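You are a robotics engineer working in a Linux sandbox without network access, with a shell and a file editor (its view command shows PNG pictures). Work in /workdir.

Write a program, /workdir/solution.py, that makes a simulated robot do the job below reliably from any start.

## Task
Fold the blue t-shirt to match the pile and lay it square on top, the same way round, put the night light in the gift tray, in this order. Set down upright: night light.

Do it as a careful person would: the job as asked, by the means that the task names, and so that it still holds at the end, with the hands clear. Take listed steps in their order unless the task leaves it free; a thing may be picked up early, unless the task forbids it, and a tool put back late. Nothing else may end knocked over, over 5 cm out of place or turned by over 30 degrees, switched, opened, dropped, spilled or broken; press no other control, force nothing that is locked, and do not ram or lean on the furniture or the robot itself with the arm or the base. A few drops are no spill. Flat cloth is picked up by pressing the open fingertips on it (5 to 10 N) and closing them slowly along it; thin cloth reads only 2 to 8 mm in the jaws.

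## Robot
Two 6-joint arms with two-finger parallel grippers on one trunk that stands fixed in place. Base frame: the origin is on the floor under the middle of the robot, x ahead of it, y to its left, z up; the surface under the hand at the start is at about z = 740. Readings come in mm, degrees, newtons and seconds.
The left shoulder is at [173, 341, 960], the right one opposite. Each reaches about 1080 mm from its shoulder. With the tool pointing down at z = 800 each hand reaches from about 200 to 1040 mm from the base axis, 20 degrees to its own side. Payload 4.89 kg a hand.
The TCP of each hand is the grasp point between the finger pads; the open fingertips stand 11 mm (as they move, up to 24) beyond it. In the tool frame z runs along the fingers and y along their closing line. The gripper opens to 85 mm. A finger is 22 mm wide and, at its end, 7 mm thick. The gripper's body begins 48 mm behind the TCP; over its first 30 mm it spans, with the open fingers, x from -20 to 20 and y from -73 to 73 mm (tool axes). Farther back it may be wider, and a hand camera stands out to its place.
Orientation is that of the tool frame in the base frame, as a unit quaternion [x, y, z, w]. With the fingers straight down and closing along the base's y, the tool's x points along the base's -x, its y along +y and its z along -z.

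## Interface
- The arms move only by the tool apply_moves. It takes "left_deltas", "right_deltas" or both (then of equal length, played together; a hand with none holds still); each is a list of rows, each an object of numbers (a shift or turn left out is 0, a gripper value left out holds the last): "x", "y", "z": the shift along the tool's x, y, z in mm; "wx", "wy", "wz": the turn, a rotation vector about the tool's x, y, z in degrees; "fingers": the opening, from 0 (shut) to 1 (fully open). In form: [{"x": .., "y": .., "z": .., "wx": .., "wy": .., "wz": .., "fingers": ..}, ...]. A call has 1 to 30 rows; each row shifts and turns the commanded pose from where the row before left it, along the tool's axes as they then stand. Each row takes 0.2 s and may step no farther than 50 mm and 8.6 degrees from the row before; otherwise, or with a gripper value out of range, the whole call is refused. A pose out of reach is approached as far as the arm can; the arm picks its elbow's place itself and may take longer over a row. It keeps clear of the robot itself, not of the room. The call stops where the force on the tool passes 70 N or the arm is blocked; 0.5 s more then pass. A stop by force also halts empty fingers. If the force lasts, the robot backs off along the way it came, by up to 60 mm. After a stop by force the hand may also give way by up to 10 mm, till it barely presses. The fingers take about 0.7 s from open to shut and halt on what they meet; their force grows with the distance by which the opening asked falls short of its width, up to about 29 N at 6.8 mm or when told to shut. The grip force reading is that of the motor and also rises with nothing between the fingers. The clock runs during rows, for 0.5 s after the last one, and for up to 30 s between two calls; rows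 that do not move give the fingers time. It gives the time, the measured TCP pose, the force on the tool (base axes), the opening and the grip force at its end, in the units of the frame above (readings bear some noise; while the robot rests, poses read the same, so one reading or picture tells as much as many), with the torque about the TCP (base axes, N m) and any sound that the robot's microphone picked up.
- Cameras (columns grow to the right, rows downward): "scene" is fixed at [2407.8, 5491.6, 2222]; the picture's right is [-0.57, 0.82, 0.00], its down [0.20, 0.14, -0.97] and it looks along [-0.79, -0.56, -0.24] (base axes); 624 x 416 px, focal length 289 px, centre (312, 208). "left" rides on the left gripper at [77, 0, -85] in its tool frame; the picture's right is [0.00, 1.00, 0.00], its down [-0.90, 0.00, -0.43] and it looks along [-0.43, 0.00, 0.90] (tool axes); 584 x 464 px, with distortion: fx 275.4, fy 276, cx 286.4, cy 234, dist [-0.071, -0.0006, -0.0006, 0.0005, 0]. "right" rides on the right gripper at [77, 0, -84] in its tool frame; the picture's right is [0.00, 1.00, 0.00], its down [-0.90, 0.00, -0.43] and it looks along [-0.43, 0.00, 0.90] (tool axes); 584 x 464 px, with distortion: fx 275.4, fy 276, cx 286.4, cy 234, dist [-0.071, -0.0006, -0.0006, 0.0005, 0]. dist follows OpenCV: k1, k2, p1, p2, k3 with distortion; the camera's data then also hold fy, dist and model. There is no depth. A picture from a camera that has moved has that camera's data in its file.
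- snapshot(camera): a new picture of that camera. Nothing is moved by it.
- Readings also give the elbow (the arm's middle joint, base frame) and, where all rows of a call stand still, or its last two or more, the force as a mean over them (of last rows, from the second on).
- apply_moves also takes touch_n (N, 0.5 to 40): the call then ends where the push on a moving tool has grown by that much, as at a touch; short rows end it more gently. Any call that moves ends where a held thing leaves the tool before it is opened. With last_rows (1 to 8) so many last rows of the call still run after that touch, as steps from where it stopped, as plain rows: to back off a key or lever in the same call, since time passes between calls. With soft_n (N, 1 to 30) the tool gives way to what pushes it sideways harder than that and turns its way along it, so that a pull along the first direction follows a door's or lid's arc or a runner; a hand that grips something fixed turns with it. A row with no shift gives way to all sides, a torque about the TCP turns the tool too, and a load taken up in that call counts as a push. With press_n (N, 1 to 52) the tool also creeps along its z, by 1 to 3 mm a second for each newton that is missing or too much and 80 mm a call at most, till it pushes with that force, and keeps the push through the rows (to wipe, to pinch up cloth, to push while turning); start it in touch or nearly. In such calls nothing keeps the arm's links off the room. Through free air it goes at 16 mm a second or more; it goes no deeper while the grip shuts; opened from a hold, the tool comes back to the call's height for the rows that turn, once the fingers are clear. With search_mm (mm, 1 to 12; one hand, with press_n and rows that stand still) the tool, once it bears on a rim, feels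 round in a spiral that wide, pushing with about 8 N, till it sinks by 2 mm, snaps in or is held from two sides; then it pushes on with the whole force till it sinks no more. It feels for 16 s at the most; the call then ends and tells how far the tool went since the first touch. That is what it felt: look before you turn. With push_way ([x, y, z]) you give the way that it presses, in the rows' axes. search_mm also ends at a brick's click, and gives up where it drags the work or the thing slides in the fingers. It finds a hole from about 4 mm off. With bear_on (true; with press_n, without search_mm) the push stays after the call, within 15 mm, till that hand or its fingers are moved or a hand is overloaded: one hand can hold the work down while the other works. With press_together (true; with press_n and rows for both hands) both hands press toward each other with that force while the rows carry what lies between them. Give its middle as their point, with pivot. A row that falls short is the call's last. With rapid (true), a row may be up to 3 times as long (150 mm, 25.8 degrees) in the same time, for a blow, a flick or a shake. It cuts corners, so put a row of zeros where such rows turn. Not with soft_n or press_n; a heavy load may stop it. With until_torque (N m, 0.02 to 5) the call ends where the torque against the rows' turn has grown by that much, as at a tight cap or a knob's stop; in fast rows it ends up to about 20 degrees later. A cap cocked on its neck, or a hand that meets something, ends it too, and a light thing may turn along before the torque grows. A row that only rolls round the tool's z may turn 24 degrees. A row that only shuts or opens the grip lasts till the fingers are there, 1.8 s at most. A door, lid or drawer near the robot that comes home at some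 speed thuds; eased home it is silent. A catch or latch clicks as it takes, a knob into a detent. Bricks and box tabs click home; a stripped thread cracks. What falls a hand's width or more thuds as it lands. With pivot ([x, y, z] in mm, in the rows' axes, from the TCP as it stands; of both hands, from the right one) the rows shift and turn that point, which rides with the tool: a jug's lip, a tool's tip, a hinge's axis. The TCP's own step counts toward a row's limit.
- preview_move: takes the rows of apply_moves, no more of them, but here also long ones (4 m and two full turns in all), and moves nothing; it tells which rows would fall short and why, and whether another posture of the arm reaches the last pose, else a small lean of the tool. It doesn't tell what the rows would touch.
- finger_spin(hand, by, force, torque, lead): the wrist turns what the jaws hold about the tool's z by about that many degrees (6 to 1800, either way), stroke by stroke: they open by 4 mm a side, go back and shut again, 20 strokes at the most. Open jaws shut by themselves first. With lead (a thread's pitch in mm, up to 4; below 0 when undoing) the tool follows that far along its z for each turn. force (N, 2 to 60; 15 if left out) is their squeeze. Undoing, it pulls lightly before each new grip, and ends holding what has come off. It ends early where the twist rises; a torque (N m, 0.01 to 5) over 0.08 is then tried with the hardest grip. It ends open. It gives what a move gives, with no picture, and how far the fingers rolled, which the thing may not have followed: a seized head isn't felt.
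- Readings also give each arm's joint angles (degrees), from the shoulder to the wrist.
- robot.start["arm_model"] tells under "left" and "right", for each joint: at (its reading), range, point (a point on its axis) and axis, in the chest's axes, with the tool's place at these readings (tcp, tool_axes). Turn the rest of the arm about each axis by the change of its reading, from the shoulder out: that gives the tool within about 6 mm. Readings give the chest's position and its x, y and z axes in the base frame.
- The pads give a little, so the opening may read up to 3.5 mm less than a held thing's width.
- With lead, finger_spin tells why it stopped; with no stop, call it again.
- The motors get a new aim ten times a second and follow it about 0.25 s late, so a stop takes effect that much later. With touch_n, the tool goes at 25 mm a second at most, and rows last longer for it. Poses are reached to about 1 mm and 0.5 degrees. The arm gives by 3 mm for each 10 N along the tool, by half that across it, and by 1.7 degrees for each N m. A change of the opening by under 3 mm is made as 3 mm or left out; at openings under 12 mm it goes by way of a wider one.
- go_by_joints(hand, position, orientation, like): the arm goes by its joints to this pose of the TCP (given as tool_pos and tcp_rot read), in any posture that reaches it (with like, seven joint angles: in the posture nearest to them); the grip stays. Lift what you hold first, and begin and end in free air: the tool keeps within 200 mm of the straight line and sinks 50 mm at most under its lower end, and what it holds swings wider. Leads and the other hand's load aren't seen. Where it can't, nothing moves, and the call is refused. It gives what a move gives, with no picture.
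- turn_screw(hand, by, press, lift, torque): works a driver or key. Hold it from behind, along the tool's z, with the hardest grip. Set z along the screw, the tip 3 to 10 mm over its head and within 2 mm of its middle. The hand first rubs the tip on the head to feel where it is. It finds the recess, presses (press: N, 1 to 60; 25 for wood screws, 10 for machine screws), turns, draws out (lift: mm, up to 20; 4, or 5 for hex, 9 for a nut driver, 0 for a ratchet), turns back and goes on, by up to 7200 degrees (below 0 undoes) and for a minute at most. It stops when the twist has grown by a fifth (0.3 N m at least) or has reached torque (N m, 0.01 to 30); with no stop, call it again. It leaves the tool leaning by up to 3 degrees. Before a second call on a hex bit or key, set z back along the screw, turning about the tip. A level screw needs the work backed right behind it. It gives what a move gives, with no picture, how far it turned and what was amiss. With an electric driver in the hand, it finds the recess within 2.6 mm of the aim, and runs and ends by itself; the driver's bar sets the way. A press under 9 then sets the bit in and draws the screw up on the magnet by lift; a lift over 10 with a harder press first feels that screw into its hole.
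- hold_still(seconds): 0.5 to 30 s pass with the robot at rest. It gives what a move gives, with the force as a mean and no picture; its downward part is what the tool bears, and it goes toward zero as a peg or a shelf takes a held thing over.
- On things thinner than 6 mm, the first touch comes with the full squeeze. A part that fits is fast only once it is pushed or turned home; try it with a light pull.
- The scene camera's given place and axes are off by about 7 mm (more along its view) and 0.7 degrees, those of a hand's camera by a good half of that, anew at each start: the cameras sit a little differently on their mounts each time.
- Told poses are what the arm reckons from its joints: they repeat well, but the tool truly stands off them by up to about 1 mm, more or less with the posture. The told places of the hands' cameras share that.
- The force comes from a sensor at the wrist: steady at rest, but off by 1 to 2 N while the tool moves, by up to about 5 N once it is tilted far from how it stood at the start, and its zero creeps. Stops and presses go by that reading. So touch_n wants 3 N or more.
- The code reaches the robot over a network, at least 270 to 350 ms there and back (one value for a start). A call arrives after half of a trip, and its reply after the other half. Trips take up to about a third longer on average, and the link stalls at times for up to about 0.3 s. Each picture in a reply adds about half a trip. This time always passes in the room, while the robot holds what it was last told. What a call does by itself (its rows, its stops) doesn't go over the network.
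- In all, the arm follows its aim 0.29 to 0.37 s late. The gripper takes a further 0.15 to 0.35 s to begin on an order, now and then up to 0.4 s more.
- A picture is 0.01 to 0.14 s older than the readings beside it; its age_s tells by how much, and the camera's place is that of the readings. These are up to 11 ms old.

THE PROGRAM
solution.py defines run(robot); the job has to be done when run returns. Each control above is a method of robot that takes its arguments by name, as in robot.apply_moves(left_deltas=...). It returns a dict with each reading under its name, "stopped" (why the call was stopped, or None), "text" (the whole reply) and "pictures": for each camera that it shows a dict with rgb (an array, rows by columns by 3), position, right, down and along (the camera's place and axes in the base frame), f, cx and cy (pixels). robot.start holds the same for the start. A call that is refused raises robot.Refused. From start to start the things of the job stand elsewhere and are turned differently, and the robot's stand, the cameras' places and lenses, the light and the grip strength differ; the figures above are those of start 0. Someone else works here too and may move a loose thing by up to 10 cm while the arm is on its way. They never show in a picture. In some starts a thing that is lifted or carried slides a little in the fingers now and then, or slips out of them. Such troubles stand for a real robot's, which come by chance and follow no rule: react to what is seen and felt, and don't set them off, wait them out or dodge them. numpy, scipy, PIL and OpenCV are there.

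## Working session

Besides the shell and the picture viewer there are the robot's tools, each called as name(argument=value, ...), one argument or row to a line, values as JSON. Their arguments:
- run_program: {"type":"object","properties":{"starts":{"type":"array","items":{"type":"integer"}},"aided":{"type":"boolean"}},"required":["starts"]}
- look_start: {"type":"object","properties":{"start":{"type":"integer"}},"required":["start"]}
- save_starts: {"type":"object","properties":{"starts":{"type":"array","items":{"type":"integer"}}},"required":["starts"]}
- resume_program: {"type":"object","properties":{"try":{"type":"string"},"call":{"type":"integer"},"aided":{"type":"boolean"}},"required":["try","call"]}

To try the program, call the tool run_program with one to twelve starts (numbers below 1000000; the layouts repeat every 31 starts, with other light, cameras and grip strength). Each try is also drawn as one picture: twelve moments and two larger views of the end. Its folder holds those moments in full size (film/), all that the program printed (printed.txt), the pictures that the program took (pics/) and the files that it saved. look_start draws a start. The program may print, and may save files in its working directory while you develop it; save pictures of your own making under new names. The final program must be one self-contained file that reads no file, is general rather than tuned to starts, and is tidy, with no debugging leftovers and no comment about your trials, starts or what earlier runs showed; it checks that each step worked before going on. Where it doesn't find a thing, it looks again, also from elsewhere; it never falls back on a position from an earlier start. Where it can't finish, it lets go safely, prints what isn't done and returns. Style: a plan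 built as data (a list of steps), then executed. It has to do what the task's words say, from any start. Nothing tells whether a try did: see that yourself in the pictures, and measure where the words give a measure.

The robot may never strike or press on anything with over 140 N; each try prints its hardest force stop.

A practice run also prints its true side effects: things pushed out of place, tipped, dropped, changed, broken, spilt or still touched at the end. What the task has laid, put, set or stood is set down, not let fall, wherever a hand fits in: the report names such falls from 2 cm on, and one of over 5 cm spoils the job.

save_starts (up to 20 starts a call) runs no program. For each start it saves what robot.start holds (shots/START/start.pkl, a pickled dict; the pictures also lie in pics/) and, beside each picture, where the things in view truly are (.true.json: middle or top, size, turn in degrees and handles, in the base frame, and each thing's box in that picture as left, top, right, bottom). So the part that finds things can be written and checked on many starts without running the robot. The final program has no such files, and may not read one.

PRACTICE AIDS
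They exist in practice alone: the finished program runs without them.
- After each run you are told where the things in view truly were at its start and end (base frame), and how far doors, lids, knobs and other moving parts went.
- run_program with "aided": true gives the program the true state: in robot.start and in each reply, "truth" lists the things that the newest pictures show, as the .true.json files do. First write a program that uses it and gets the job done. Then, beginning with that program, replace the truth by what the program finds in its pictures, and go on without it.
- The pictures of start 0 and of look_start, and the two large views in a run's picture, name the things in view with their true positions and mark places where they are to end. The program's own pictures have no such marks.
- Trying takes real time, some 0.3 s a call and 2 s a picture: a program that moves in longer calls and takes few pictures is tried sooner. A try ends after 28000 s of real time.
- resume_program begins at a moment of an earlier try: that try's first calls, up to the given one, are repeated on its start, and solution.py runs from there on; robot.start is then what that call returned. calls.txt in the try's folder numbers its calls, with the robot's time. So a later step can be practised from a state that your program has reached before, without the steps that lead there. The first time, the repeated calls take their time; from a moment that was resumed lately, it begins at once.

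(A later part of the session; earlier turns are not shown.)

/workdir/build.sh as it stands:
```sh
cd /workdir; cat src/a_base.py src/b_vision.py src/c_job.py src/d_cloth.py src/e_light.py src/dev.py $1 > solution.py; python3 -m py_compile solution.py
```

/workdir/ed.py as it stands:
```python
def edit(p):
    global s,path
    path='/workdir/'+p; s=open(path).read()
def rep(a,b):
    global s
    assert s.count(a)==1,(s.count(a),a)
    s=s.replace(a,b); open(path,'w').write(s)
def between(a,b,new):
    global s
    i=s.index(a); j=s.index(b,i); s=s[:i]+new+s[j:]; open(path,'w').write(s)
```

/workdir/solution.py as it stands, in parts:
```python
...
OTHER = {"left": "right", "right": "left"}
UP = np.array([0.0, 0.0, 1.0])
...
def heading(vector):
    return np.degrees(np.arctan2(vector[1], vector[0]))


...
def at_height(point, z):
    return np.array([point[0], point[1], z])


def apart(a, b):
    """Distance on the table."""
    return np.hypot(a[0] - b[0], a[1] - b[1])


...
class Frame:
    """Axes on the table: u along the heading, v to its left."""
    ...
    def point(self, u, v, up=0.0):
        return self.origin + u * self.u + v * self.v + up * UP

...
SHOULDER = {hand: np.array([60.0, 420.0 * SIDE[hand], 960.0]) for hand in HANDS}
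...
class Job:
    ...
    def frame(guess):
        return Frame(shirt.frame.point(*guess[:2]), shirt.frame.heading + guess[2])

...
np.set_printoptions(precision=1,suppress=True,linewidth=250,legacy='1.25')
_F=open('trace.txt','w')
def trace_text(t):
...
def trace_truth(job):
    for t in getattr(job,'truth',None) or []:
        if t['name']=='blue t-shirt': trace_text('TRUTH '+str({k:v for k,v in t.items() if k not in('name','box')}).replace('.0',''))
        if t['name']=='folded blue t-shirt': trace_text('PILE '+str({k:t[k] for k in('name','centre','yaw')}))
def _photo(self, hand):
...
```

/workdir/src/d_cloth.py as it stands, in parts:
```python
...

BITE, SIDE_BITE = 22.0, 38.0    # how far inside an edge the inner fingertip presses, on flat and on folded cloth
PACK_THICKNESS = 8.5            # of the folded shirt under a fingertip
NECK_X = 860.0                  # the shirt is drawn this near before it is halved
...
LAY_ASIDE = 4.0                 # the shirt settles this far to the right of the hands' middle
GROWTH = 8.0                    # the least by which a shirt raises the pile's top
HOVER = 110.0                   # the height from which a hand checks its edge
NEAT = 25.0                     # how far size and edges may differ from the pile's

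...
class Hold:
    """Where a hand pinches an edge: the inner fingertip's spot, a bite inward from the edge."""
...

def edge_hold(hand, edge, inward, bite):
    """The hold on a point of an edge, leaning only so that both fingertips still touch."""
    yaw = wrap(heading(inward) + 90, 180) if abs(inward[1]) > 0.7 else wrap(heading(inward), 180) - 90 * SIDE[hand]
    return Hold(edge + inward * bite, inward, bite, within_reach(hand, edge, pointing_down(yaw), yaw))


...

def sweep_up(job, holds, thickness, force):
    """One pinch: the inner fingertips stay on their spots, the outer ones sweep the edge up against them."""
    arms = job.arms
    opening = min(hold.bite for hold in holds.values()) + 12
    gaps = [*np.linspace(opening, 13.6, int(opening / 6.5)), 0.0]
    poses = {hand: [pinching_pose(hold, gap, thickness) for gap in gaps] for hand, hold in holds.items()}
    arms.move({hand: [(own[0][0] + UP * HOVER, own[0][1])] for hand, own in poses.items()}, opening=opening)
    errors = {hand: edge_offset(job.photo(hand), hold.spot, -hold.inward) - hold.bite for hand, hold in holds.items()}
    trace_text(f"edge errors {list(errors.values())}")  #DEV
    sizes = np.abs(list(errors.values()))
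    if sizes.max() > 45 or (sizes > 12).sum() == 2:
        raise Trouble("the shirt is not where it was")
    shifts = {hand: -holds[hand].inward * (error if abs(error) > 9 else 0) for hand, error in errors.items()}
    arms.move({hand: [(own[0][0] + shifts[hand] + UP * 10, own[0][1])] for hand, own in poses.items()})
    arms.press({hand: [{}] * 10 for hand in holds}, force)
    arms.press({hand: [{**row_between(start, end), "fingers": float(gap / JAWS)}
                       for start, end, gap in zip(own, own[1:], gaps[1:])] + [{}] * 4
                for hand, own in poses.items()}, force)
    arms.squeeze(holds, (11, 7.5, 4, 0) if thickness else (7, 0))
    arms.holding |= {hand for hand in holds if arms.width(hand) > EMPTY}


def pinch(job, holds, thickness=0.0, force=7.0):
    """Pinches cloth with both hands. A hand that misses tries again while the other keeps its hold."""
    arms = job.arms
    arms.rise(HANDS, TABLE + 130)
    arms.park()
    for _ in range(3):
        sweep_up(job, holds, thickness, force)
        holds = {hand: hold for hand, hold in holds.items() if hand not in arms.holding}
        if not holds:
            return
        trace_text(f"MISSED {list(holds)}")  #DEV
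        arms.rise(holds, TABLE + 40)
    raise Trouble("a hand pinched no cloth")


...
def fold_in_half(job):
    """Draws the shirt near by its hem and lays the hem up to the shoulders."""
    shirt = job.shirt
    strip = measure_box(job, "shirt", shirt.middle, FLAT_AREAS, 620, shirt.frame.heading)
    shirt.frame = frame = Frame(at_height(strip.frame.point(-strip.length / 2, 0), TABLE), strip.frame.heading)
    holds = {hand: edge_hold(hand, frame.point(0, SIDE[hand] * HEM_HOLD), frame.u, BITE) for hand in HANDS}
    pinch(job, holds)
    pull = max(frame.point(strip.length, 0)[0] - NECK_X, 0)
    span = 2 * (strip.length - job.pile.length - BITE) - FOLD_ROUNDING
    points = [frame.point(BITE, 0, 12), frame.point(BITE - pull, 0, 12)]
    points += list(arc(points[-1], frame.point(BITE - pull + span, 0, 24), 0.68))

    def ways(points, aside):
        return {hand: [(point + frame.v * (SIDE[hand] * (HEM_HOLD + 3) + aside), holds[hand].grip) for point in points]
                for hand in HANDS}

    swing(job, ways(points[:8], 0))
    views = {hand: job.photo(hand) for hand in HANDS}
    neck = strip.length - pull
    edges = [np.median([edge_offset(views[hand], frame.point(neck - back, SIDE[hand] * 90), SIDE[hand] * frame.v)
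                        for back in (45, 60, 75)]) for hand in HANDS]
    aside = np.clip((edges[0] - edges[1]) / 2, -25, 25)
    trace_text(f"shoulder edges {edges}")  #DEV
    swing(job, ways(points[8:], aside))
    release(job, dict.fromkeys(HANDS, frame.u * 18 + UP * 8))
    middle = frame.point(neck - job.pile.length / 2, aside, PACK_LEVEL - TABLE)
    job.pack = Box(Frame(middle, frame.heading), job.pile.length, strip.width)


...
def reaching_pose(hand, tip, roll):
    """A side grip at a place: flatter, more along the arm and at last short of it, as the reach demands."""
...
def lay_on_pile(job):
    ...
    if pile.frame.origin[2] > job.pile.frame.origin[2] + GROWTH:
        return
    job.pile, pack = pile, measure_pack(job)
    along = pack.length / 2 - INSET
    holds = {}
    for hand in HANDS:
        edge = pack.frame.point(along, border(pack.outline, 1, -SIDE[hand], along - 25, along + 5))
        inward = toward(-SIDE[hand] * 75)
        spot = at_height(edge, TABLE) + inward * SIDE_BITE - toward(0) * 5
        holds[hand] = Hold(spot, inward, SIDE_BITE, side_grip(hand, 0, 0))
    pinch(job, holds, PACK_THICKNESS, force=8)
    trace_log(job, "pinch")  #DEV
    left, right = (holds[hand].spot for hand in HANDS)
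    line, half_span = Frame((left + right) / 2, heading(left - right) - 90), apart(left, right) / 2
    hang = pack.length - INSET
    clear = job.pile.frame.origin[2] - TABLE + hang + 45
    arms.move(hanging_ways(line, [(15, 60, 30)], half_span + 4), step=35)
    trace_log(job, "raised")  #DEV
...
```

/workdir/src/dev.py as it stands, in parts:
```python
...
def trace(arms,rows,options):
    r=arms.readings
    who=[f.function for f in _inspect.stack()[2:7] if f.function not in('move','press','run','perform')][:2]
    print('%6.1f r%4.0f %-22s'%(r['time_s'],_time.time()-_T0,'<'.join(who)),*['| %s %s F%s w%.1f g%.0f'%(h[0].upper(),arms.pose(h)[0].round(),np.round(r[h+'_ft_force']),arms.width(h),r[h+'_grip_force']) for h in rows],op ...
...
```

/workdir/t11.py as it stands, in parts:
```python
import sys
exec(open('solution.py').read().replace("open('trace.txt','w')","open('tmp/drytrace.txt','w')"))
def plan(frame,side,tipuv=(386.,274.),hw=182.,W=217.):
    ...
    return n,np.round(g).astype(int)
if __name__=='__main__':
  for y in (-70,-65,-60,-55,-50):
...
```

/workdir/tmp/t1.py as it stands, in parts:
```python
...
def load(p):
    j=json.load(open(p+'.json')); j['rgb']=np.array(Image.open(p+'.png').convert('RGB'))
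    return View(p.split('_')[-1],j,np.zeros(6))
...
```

```bash
cd /workdir && awk '/== fold/{p=1} p' runs/061_start23/trace.txt | cut -c1-170; for f in 032_start38 041_start100 043_start48 052_start19; do echo "## $f"; grep -B7 -A8 MISSED runs/$f/trace.txt | cut -c1-150; done
```

```text
   == fold the right side in
  56.5 r  57 park<look              | L [ 480.  429. 1020.] F[ 0. -0.  0.] w85.2 g0  
  59.5 r  59 look<find              | R [ 665. -109. 1240.] F[-1. -1.  0.] w85.2 g0  
   ([467.3, -60.1, 740. ]), heading=2.3)
  63.5 r  63 park<pinch             | R [ 482. -430. 1019.] F[ 0. -0.  0.] w85.2 g0  
  68.0 r  66 sweep_up<pinch         | R [ 849. -311.  849.] F[ 1. -0.  0.] w34.1 g0 | L [ 494. -236.  848.] F[ 0.  0. -0.] w34.1 g0  
   edge errors [2.0, -3.0]
  70.6 r  72 sweep_up<pinch         | R [ 849. -311.  750.] F[ 1. -0.  0.] w34.1 g0 | L [ 494. -237.  750.] F[ 0. -0.  0.] w34.1 g0  
  73.7 r  88 sweep_up<pinch         | R [ 849. -311.  742.] F[-2. -0.  7.] w34.1 g0 | L [ 495. -238.  741.] F[-1.  0.  6.] w34.1 g0 {'press_n': 7.0} 
  76.5 r 111 sweep_up<pinch         | R [ 849. -296.  744.] F[ 0. -2.  7.] w4.0 g6 | L [ 494. -223.  742.] F[ 1. -2.  7.] w0.0 g33 {'press_n': 7.0} 
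  78.8 r 124 set_jaws<squeeze       | R [ 849. -296.  744.] F[ 0. -1.  3.] w5.9 g0  
  80.5 r 135 set_jaws<squeeze       | R [ 849. -296.  744.] F[ 0. -0.  3.] w2.8 g41  
   MISSED ['left']
  81.7 r 142 rise<pinch             | L [ 494. -222.  778.] F[0. 0. 0.] w0.0 g33  
  82.9 r 149 let_go<<module>        | R [ 849. -296.  746.] F[ 0. -0.  0.] w2.8 g41 {'touch_n': 4} 
  84.6 r 158 set_jaws<let_go        | L [ 494. -222.  778.] F[0. 0. 0.] w16.1 g0  
  86.4 r 167 set_jaws<let_go        | R [ 849. -296.  746.] F[-0. -0.  0.] w18.9 g0  
  88.3 r 173 rise<let_go            | L [ 494. -221.  890.] F[ 0.  1. -1.] w16.1 g0 | R [ 849. -297.  890.] F[-0. -0. -0.] w18.9 g0  
  92.3 r 176 park<let_go            | L [ 479.  429. 1019.] F[ 0. -0.  0.] w85.2 g0 | R [ 481. -430. 1021.] F[-0. -1.  0.] w85.2 g0  
   == fold the right side in
  95.4 r 178 look<find              | R [ 667. -110. 1239.] F[-1. -0.  0.] w85.2 g0  
   ([467.3, -66.1, 740. ]), heading=2.3)
  99.4 r 182 park<pinch             | R [ 481. -430. 1019.] F[-0. -0. -0.] w85.2 g0  
 103.8 r 185 sweep_up<pinch         | R [ 849. -319.  850.] F[-0. -1.  0.] w34.1 g0 | L [ 497. -242.  848.] F[-0.  0. -0.] w33.5 g0  
   edge errors [-14.0, -5.0]
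 106.6 r 190 sweep_up<pinch         | R [ 848. -302.  750.] F[0. 0. 0.] w34.1 g0 | L [ 495. -243.  751.] F[-0.  0. -0.] w33.5 g0  
 109.6 r 204 sweep_up<pinch         | R [ 849. -302.  742.] F[-1. -0.  7.] w34.1 g0 | L [ 495. -243.  741.] F[-1.  1.  8.] w34.1 g1 {'press_n': 7.0} 
 112.4 r 222 sweep_up<pinch         | R [ 848. -287.  744.] F[ 0. -1.  6.] w4.3 g6 | L [ 495. -228.  742.] F[-0. -1.  8.] w0.0 g33 {'press_n': 7.0} 
 114.7 r 240 set_jaws<squeeze       | R [ 848. -287.  744.] F[ 0. -1.  2.] w6.5 g0  
 116.3 r 253 set_jaws<squeeze       | R [ 848. -287.  744.] F[0. 0. 3.] w3.1 g41  
   MISSED ['left']
 117.6 r 264 rise<pinch             | L [ 495. -227.  778.] F[ 0.  0. -0.] w0.0 g33  
 118.8 r 271 let_go<<module>        | R [ 848. -287.  745.] F[-0. -1.  0.] w3.1 g40 {'touch_n': 4} 
 120.4 r 279 set_jaws<let_go        | L [ 495. -228.  778.] F[ 0.  0. -0.] w16.1 g0  
 122.0 r 287 set_jaws<let_go        | R [ 849. -287.  745.] F[ 0. -1.  0.] w19.2 g0  
 123.9 r 294 rise<let_go            | L [ 494. -227.  890.] F[-0.  0. -0.] w16.1 g0 | R [ 849. -287.  890.] F[-0. -0. -0.] w19.2 g0  
 128.0 r 298 park<let_go            | L [ 483.  430. 1019.] F[ 0.  0. -1.] w85.2 g0 | R [ 481. -430. 1021.] F[ 0. -0.  1.] w84.9 g0  
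## 032_start38
   ([418.5,  24.4, 740. ]), heading=3.5)
  82.3 r  80 park<pinch             | L [ 479.  429. 1018.] F[ 0. -0.  0.] w85.1 g0  
  86.2 r  82 sweep_up<pinch         | R [ 811. -217.  849.] F[-1. -0. -0.] w34.0 g0 | L [ 450. -151.  849.] F[ 0.  1. -0.] w33.6 g0  
   edge errors [6.0, 0.0]
  88.8 r  87 sweep_up<pinch         | R [ 810. -217.  751.] F[-1. -0.  0.] w34.0 g0 | L [ 450. -151.  750.] F[0. 0. 0.] w33.6 g0  
  91.8 r 104 sweep_up<pinch         | R [ 811. -216.  742.] F[-2. -0.  7.] w34.0 g1 | L [ 450. -152.  742.] F[-1.  1.  7.] w34.0 g2 {'press_n': 7.0} 
  94.5 r 131 sweep_up<pinch         | R [ 810. -202.  743.] F[-0. -2.  7.] w2.8 g30 | L [ 449. -137.  742.] F[0. 1. 9.] w0.0 g24 {'press_n': 7.0} 
   MISSED ['left']
  95.6 r 141 rise<pinch             | L [ 449. -136.  779.] F[ 0.  0. -1.] w0.0 g24  
  97.0 r 149 sweep_up<pinch         | L [ 449. -150.  851.] F[-0.  0. -0.] w34.0 g0  
   edge errors [3.0]
  99.1 r 161 sweep_up<pinch         | L [ 450. -150.  750.] F[0. 0. 0.] w34.0 g0  
 102.0 r 179 sweep_up<pinch         | L [ 451. -151.  742.] F[-1.  1.  7.] w34.5 g2 {'press_n': 7.0} 
 104.8 r 196 sweep_up<pinch         | L [ 450. -136.  743.] F[-0. -1.  8.] w3.7 g4 {'press_n': 7.0} 
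 108.3 r 224 swing<fold_side        | R [792.  73. 758.] F[-0. -0.  0.] w3.2 g30 | L [441. -26. 754.] F[ 1.  0. -0.] w3.2 g3  
 110.0 r 235 set_jaws<release       | L [441. -26. 754.] F[ 1.  0. -1.] w21.2 g0 | R [792.  73. 758.] F[-0. -0.  0.] w21.2 g0  
## 041_start100
   ([418.7,  26.2, 740. ]), heading=3.4)
  87.3 r 108 park<pinch             | L [ 479.  430. 1020.] F[-0.  0.  0.] w85.2 g0  
  91.0 r 112 sweep_up<pinch         | R [ 809. -216.  850.] F[-1. -0. -0.] w33.6 g0 | L [ 446. -148.  848.] F[-0.  0.  0.] w34.4 g0  
   edge errors [5.0, 0.0]
  93.5 r 119 sweep_up<pinch         | R [ 810. -216.  750.] F[-0. -1. -0.] w33.6 g0 | L [ 449. -150.  750.] F[ 0. -0.  0.] w34.4 g0  
  96.5 r 148 sweep_up<pinch         | R [ 811. -216.  742.] F[-2. -0.  8.] w34.4 g0 | L [ 449. -151.  742.] F[-1. -0.  7.] w34.8 g0 {'press_n': 7.0} 
 104.8 r 255 sweep_up<pinch         | R [ 810. -202.  743.] F[-1. -2.  7.] w4.0 g2 | L [ 448. -136.  743.] F[-0.  0.  7.] w0.0 g16 {'press_n': 7.0} 
   MISSED ['left']
 105.9 r 269 rise<pinch             | L [ 448. -135.  778.] F[-0. -0. -0.] w0.0 g17  
 107.2 r 286 sweep_up<pinch         | L [ 449. -149.  851.] F[ 0.  0. -0.] w34.0 g0  
   edge errors [2.0]
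 109.2 r 307 sweep_up<pinch         | L [ 449. -149.  750.] F[-0. -0. -0.] w34.0 g0  
 112.2 r 335 sweep_up<pinch         | L [ 449. -150.  742.] F[-1.  1.  7.] w34.4 g1 {'press_n': 7.0} 
 120.6 r 431 sweep_up<pinch         | L [ 449. -135.  743.] F[ 0. -1.  7.] w2.4 g10 {'press_n': 7.0} 
 123.9 r 472 swing<fold_side        | R [791.  74. 760.] F[-0.  0. -0.] w4.0 g2 | L [442. -25. 754.] F[ 0. -0.  0.] w2.4 g10  
 125.8 r 491 set_jaws<release       | L [442. -25. 754.] F[0. 0. 0.] w21.6 g0 | R [791.  73. 759.] F[-0. -0. -0.] w21.2 g0  
## 043_start48
  88.6 r 123 sweep_up<pinch         | R [ 845. -147.  850.] F[ 0.  0. -0.] w34.0 g0 | L [492. -66. 849.] F[ 1.  0. -0.] w34.4 g0  
   edge errors [3.0, 0.0]
  92.5 r 136 sweep_up<pinch         | R [ 846. -147.  749.] F[-1. -1. -0.] w34.0 g0 | L [494. -67. 750.] F[-0.  0.  0.] w34.4 g0  
  95.5 r 169 sweep_up<pinch         | R [ 847. -146.  742.] F[-2. -0.  7.] w34.4 g1 | L [494. -68. 742.] F[-1.  1.  7.] w34.9 g1 {'press_n': 7.0} 
  98.4 r 216 sweep_up<pinch         | R [ 847. -131.  743.] F[-0. -1.  6.] w3.6 g10 | L [494. -52. 743.] F[-0. -2.  7.] w0.0 g31 {'press_n': 7.0} 
 101.1 r 262 squeeze<sweep_up       | R [ 847. -131.  744.] F[ 1. -0.  2.] w3.1 g27  
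 107.3 r 344 squeeze<sweep_up       | R [ 847. -132.  744.] F[ 0. -1.  2.] w4.0 g6  
   MISSED ['left']
 108.7 r 361 rise<pinch             | L [494. -52. 779.] F[ 0.  1. -0.] w0.0 g31  
 110.2 r 376 sweep_up<pinch         | L [494. -66. 850.] F[-0. -0.  1.] w34.0 g0  
   edge errors [4.0]
 112.5 r 400 sweep_up<pinch         | L [494. -65. 751.] F[ 0. -0.  0.] w34.0 g0  
 115.5 r 438 sweep_up<pinch         | L [494. -66. 742.] F[-1.  0.  6.] w34.0 g1 {'press_n': 7.0} 
 118.3 r 478 sweep_up<pinch         | L [494. -50. 744.] F[-0. -2.  7.] w2.3 g8 {'press_n': 7.0} 
 120.9 r 512 squeeze<sweep_up       | L [494. -50. 744.] F[ 0. -1.  3.] w3.6 g1  
 122.8 r 535 squeeze<sweep_up       | L [494. -50. 744.] F[ 0. -0.  2.] w2.1 g40  
## 052_start19
  91.1 r 152 sweep_up<pinch         | R [ 857. -161.  849.] F[ 0.  0. -0.] w34.5 g0 | L [ 491. -117.  849.] F[ 1. -0.  1.] w33.5 g0  
   edge errors [5.0, -1.0]
  94.0 r 158 sweep_up<pinch         | R [ 857. -159.  751.] F[1. 0. 0.] w34.5 g0 | L [ 496. -117.  751.] F[ 0. -0.  1.] w33.5 g0  
  97.1 r 197 sweep_up<pinch         | R [ 858. -159.  741.] F[-1. -0.  8.] w34.8 g1 | L [ 496. -118.  742.] F[-1.  1.  8.] w34.0 g1 {'press_n': 7.0} 
 100.0 r 255 sweep_up<pinch         | R [ 856. -144.  743.] F[ 1. -2.  7.] w2.8 g6 | L [ 495. -103.  743.] F[-0. -1.  7.] w1.5 g1 {'press_n': 7.0} 
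 102.3 r 294 set_jaws<squeeze       | R [ 856. -144.  744.] F[ 1. -0.  1.] w7.5 g0 | L [ 495. -103.  744.] F[ 0. -1.  1.] w6.5 g0  
 108.4 r 418 set_jaws<squeeze       | R [ 856. -144.  744.] F[1. 0. 1.] w2.5 g30 | L [ 495. -103.  744.] F[-0. -0.  1.] w0.0 g21  
   MISSED ['left']
 109.7 r 441 rise<pinch             | L [ 494. -102.  778.] F[ 0. -0.  0.] w0.0 g22  
 111.2 r 464 sweep_up<pinch         | L [ 495. -117.  850.] F[-0. -0.  0.] w34.0 g0  
   edge errors [2.0]
 113.5 r 500 sweep_up<pinch         | L [ 495. -117.  750.] F[-0.  1.  0.] w34.0 g0  
 116.5 r 546 sweep_up<pinch         | L [ 496. -118.  742.] F[-1.  0.  7.] w34.5 g2 {'press_n': 7.0} 
 119.5 r 602 sweep_up<pinch         | L [ 495. -103.  743.] F[-0. -2.  7.] w2.0 g43 {'press_n': 7.0} 
 123.0 r 663 swing<fold_side        | R [821. 127. 761.] F[ 1. -0.  0.] w2.5 g31 | L [478.   4. 754.] F[-0.  0. -0.] w2.0 g42  
 124.7 r 689 set_jaws<release       | L [478.   4. 754.] F[ 0. -0. -0.] w21.2 g0 | R [821. 127. 761.] F[ 0.  0. -0.] w21.2 g0  
```

```bash
cd /workdir && python3 - <<'E'
import glob,re,collections
rows=collections.defaultdict(list)
for f in sorted(glob.glob('runs/0[3-6]*/trace.txt')):
    if int(f[5:8])<32: continue
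    step=None; L=open(f).read().splitlines()
    for i,l in enumerate(L):
        if '==' in l[:6]: step=l.split('== ')[1]
        m=re.search(r'edge errors \[(.*)\]',l)
        if m and step and step.startswith('fold') and i+3<len(L):
            e=[float(x) for x in m.group(1).split(',')]
            hs=re.findall(r'\| (\w) \[([^\]]*)\] F\[[^\]]*\] w([\d.]+)',L[i+3])
            for (h,p,w),x in zip(hs,e): rows[step,h].append((x,float(w),f[5:].split('/')[0].replace('start',''),[int(float(a)) for a in p.split()]))
for k,v in rows.items():
    print(k,len(v))
    by=collections.defaultdict(list)
    for x,w,n,p in v: by[int(x)].append(w)
    print('   ','; '.join('%+d: %s'%(x,' '.join('%.0f'%(10*w) for w in sorted(by[x]))) for x in sorted(by)))
print([r for r in rows['fold the right side in','L'] if r[1]<1.9])
E
```

```text
('fold the right side in', 'R') 62
    -14: 43; +1: 28 32 36 40 40; +2: 28 33 40; +3: 28 31 32 36 36 40 40 41 41 43 45; +4: 24 27 28 28 30 32 32 36 41; +5: 21 21 24 28 28 28 29 31 32 32 32 35 35 36 38 40; +6: 24 27 28 28 28 29 31 31 39 40 41; +7: 29 32 32 41 46; +8: 29
('fold the right side in', 'L') 66
    -5: 0; -3: 0; -2: 33; -1: 15 24 25 32 37; +0: 0 0 0 19 24 28 28 32 32 32 36 36 38 40 43 44 44 44 44 44 44 45 48; +1: 21 21 21 23 29 32 32 32 33 36 40 40 40 40 44 44 44 44 45 45 48; +2: 19 20 24 26 32 36 36 39 41; +3: 31 37; +4: 23 29 34
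('fold the left side in', 'L') 60
    +1: 40; +2: 24 28 29 32 36; +3: 32 32 36 38 40 44; +4: 24 28 28 32 32 32 37 44; +5: 28 28 29 30 31 32 32 33 36 38 39 39 40 42; +6: 24 31 31 32 32 36 36 36 48 48; +7: 29 33 36 41 44; +8: 36 40 44; +9: 28 29 32 35 35; +10: 24; +11: 24 24
('fold the left side in', 'R') 60
    -3: 16 33; -2: 29; -1: 28 32 41; +0: 17 19 20 20 21 21 24 24 24 24 31 32 32 32 33 36 36 39 44 49; +1: 19 20 21 23 24 24 24 25 27 28 30 31 31 32 32 36; +2: 19 24 25 27 28 28 29 29 31 32 33 35 40; +3: 23 36 37; +4: 41; +5: 35
('fold the shirt in half', 'L') 60
    -5: 35 36 39 40 43; -4: 32 32 33 36 36 36 36 38 39 48 49; -3: 32 35 36 36 39 40 41 44 45 48 48 48 49 49 57; -2: 31 31 32 32 33 33 36 40 40 40 44 45 48 48 48 49 53; -1: 31 38 40 41 43 44 44 45 48 52; +0: 31; +1: 34
('fold the shirt in half', 'R') 60
    -5: 32; -4: 32 36 36 48; -3: 27 27 31 35 39 40 43 44 53 53 56; -2: 23 28 31 31 32 32 32 35 36 36 36 38 40 40 40 44 44 45 48 49; -1: 31 32 32 36 36 38 38 41 44 44 48 51 52 52 60; +0: 34 40 47 52 55 58; +1: 32 45 48
[(0.0, 0.0, '032_38', [449, -137, 742]), (0.0, 0.0, '041_100', [448, -136, 743]), (0.0, 0.0, '043_48', [494, -52, 743]), (-1.0, 1.5, '052_19', [495, -103, 743]), (-3.0, 0.0, '061_23', [494, -223, 742]), (-5.0, 0.0, '061_23', [495, -228, 742])]
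```

```bash
cd /workdir && python3 - <<'E'
exec(open('ed.py').read())
edit('src/d_cloth.py')
rep('''BITE, SIDE_BITE = 22.0, 38.0    # how far inside an edge the inner fingertip presses, on flat and on folded cloth
''','''SIDE_BITE, HEM_BITE, PACK_BITE = 28.0, 22.0, 38.0       # how far inside an edge the inner fingertip presses
''')
rep('''HOVER = 110.0                   # the height from which a hand checks its edge
''','''HOVER, LOW_HOVER = 110.0, 50.0  # the heights from which a hand checks its edge, at first and after a miss
''')
rep("def sweep_up(job, holds, thickness, force):","def sweep_up(job, holds, thickness, force, hover):")
rep("own[0][0] + UP * HOVER","own[0][0] + UP * hover")
rep('''    for _ in range(3):
        sweep_up(job, holds, thickness, force)''','''    for hover in (HOVER, LOW_HOVER, LOW_HOVER):
        sweep_up(job, holds, thickness, force, hover)''')
rep('''inward, bite)
             for hand, (u, v), bite in ((far, sleeve, BITE + 6), (OTHER[far], side_seam, BITE))}''','''inward, SIDE_BITE)
             for hand, (u, v) in ((far, sleeve), (OTHER[far], side_seam))}''')
rep("frame.u, BITE) for","frame.u, HEM_BITE) for")
rep("job.pile.length - BITE)","job.pile.length - HEM_BITE)")
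rep("frame.point(BITE, 0, 12), frame.point(BITE - pull, 0, 12)","frame.point(HEM_BITE, 0, 12), frame.point(HEM_BITE - pull, 0, 12)")
rep("frame.point(BITE - pull + span","frame.point(HEM_BITE - pull + span")
rep("inward * SIDE_BITE - toward","inward * PACK_BITE - toward")
rep("Hold(spot, inward, SIDE_BITE,","Hold(spot, inward, PACK_BITE,")
E
grep -n "BITE" src/*.py; bash build.sh; cat > t12.py <<'E'
import json
exec(open('solution.py').read().replace("open('trace.txt','w')","open('tmp/drytrace.txt','w')"))
def pile_of(n):
    T=[]
    for c in ('left','right','scene'): T+=json.load(open(f'shots/{n}/pics/000_{c}.true.json'))['things']
    p=max([t for t in T if t['name']=='folded blue t-shirt'],key=lambda t:t['centre'][2])
    return Frame(at_height(p['centre'],775)+np.array([-1,-2,0]),p['yaw']+90)
if __name__=='__main__':
  out=[]
  for n in range(31):
    F=pile_of(n); tip=F.point(69.5,LAY_ASIDE+81,21); q,R=reaching_pose('left',tip,180); z=R.apply(UP)
    out.append((apart(tip,SHOULDER['left']),n,F.origin[:2],round(F.heading),round(tip[0]-q[0]),round(np.degrees(np.arccos(-z[2]))),round(heading(z))))
  for o in sorted(out,key=lambda o:-o[0])[:14]: print('dist %.0f layout %d pile %s head %d short %d lean %d dir %d'%o)
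E
python3 t12.py; python3 - <<'E'
import pickle
s=pickle.load(open('/workdir/shots/27/start.pkl','rb')); print({k:v for k,v in s.items() if k not in('pictures','text','arm_model')}); print(s['arm_model']['left'])
E
```

```text
src/d_cloth.py:5:SIDE_BITE, HEM_BITE, PACK_BITE = 28.0, 22.0, 38.0       # how far inside an edge the inner fingertip presses
src/d_cloth.py:119:    holds = {hand: edge_hold(hand, frame.point(u, side * v), inward, SIDE_BITE)
src/d_cloth.py:152:    holds = {hand: edge_hold(hand, frame.point(0, SIDE[hand] * HEM_HOLD), frame.u, HEM_BITE) for hand in HANDS}
src/d_cloth.py:155:    span = 2 * (strip.length - job.pile.length - HEM_BITE) - FOLD_ROUNDING
src/d_cloth.py:156:    points = [frame.point(HEM_BITE, 0, 12), frame.point(HEM_BITE - pull, 0, 12)]
src/d_cloth.py:157:    points += list(arc(points[-1], frame.point(HEM_BITE - pull + span, 0, 24), 0.68))
src/d_cloth.py:277:        spot = at_height(edge, TABLE) + inward * PACK_BITE - toward(0) * 5
src/d_cloth.py:278:        holds[hand] = Hold(spot, inward, PACK_BITE, side_grip(hand, 0, 0))
dist 1127 layout 27 pile [ 646. -577.] head -2 short 62 lean 61 dir -57
dist 1097 layout 12 pile [ 614. -568.] head 0 short 10 lean 61 dir -56
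dist 1094 layout 1 pile [ 640. -541.] head -2 short 6 lean 61 dir -54
dist 1064 layout 5 pile [ 668. -498.] head 5 short 0 lean 53 dir -65
dist 1044 layout 13 pile [ 638. -474.] head -4 short 0 lean 46 dir -78
dist 1042 layout 14 pile [ 638. -489.] head 3 short 0 lean 53 dir -85
dist 1023 layout 22 pile [ 635. -487.] head 12 short 0 lean 45 dir -92
dist 1014 layout 23 pile [ 648. -442.] head 2 short 0 lean 53 dir -98
dist 1013 layout 6 pile [ 566. -497.] head -1 short 0 lean 44 dir -99
dist 1012 layout 24 pile [ 688. -395.] head -1 short 0 lean 43 dir -90
dist 1002 layout 26 pile [ 580. -477.] head 1 short 0 lean 47 dir -105
dist 1000 layout 8 pile [ 641. -420.] head -2 short 0 lean 42 dir -98
dist 999 layout 29 pile [ 561. -492.] head 3 short 0 lean 42 dir -105
dist 998 layout 11 pile [ 583. -463.] head -2 short 0 lean 45 dir -105
{'stopped': None, 'time_s': 0.0, 'left_tool_pos': [664.9, 172.6, 1011.6], 'left_tcp_rot': [0.0, 1.0, 0.0, 0.0], 'left_ft_force': [0.0, 0.0, 0.0], 'left_moment': [0.0, 0.0, 0.0], 'left_grip_width': 85.2, 'left_grip_force': 0.0, 'left_joint angles': [10.4, 22.2, 0.0, 82.6, 104.8, 90.0, 10.4], 'left_elbow': [216.1, 384.0, 1354.2], 'right_tool_pos': [499.7, -323.5, 975.3], 'right_tcp_rot': [0.0, 1.0, 0.0, 0.0], 'right_ft_force': [0.0, 0.0, 0.0], 'right_moment': [0.0, 0.0, 0.0], 'right_grip_width': 85.2, 'right_grip_force': 0.1, 'right_joint angles': [-4.9, -3.4, 0.0, 118.6, 115.2, 90.0, -5.0], 'right_elbow': [36.0, -410.7, 1384.2], 'chest position': [0.0, 0.0, 959.9], 'chest axes': [[1.0, 0.0, 0.0], [0.0, 1.0, 0.0], [0.0, 0.0, 1.0]]}
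{'at': [10.42, 22.17, 0.0, 82.6, 104.77, 89.98, 10.41], 'range': [[-170.0, 170.0], [-95.0, 112.0], [0.0, 0.0], [2.0, 164.0], [-66.0, 273.0], [-170.0, 170.0], [-175.0, 175.0]], 'point': [[60.0, 420.0, 0.0], [35.1, 284.3, 0.0], [35.1, 284.3, 0.0], [216.4, 384.1, 393.6], [589.3, 315.6, 293.7], [566.3, 190.7, 293.7], [664.6, 172.6, 193.7]], 'axis': [[0.0, 0.0, -1.0], [0.1808, 0.9835, 0.0], [0.0, 0.0, 0.0], [0.1808, 0.9835, 0.0], [-0.1808, -0.9835, 0.0], [0.9835, -0.1808, 0.0], [0.0001, 0.0003, 1.0]], 'slides': [False, False, False, False, False, False, False], 'tcp': [664.6, 172.5, 51.6], 'tool_axes': [[-1.0, 0.0001, 0.0001], [0.0001, 1.0, -0.0003], [-0.0001, -0.0003, -1.0]]}
```

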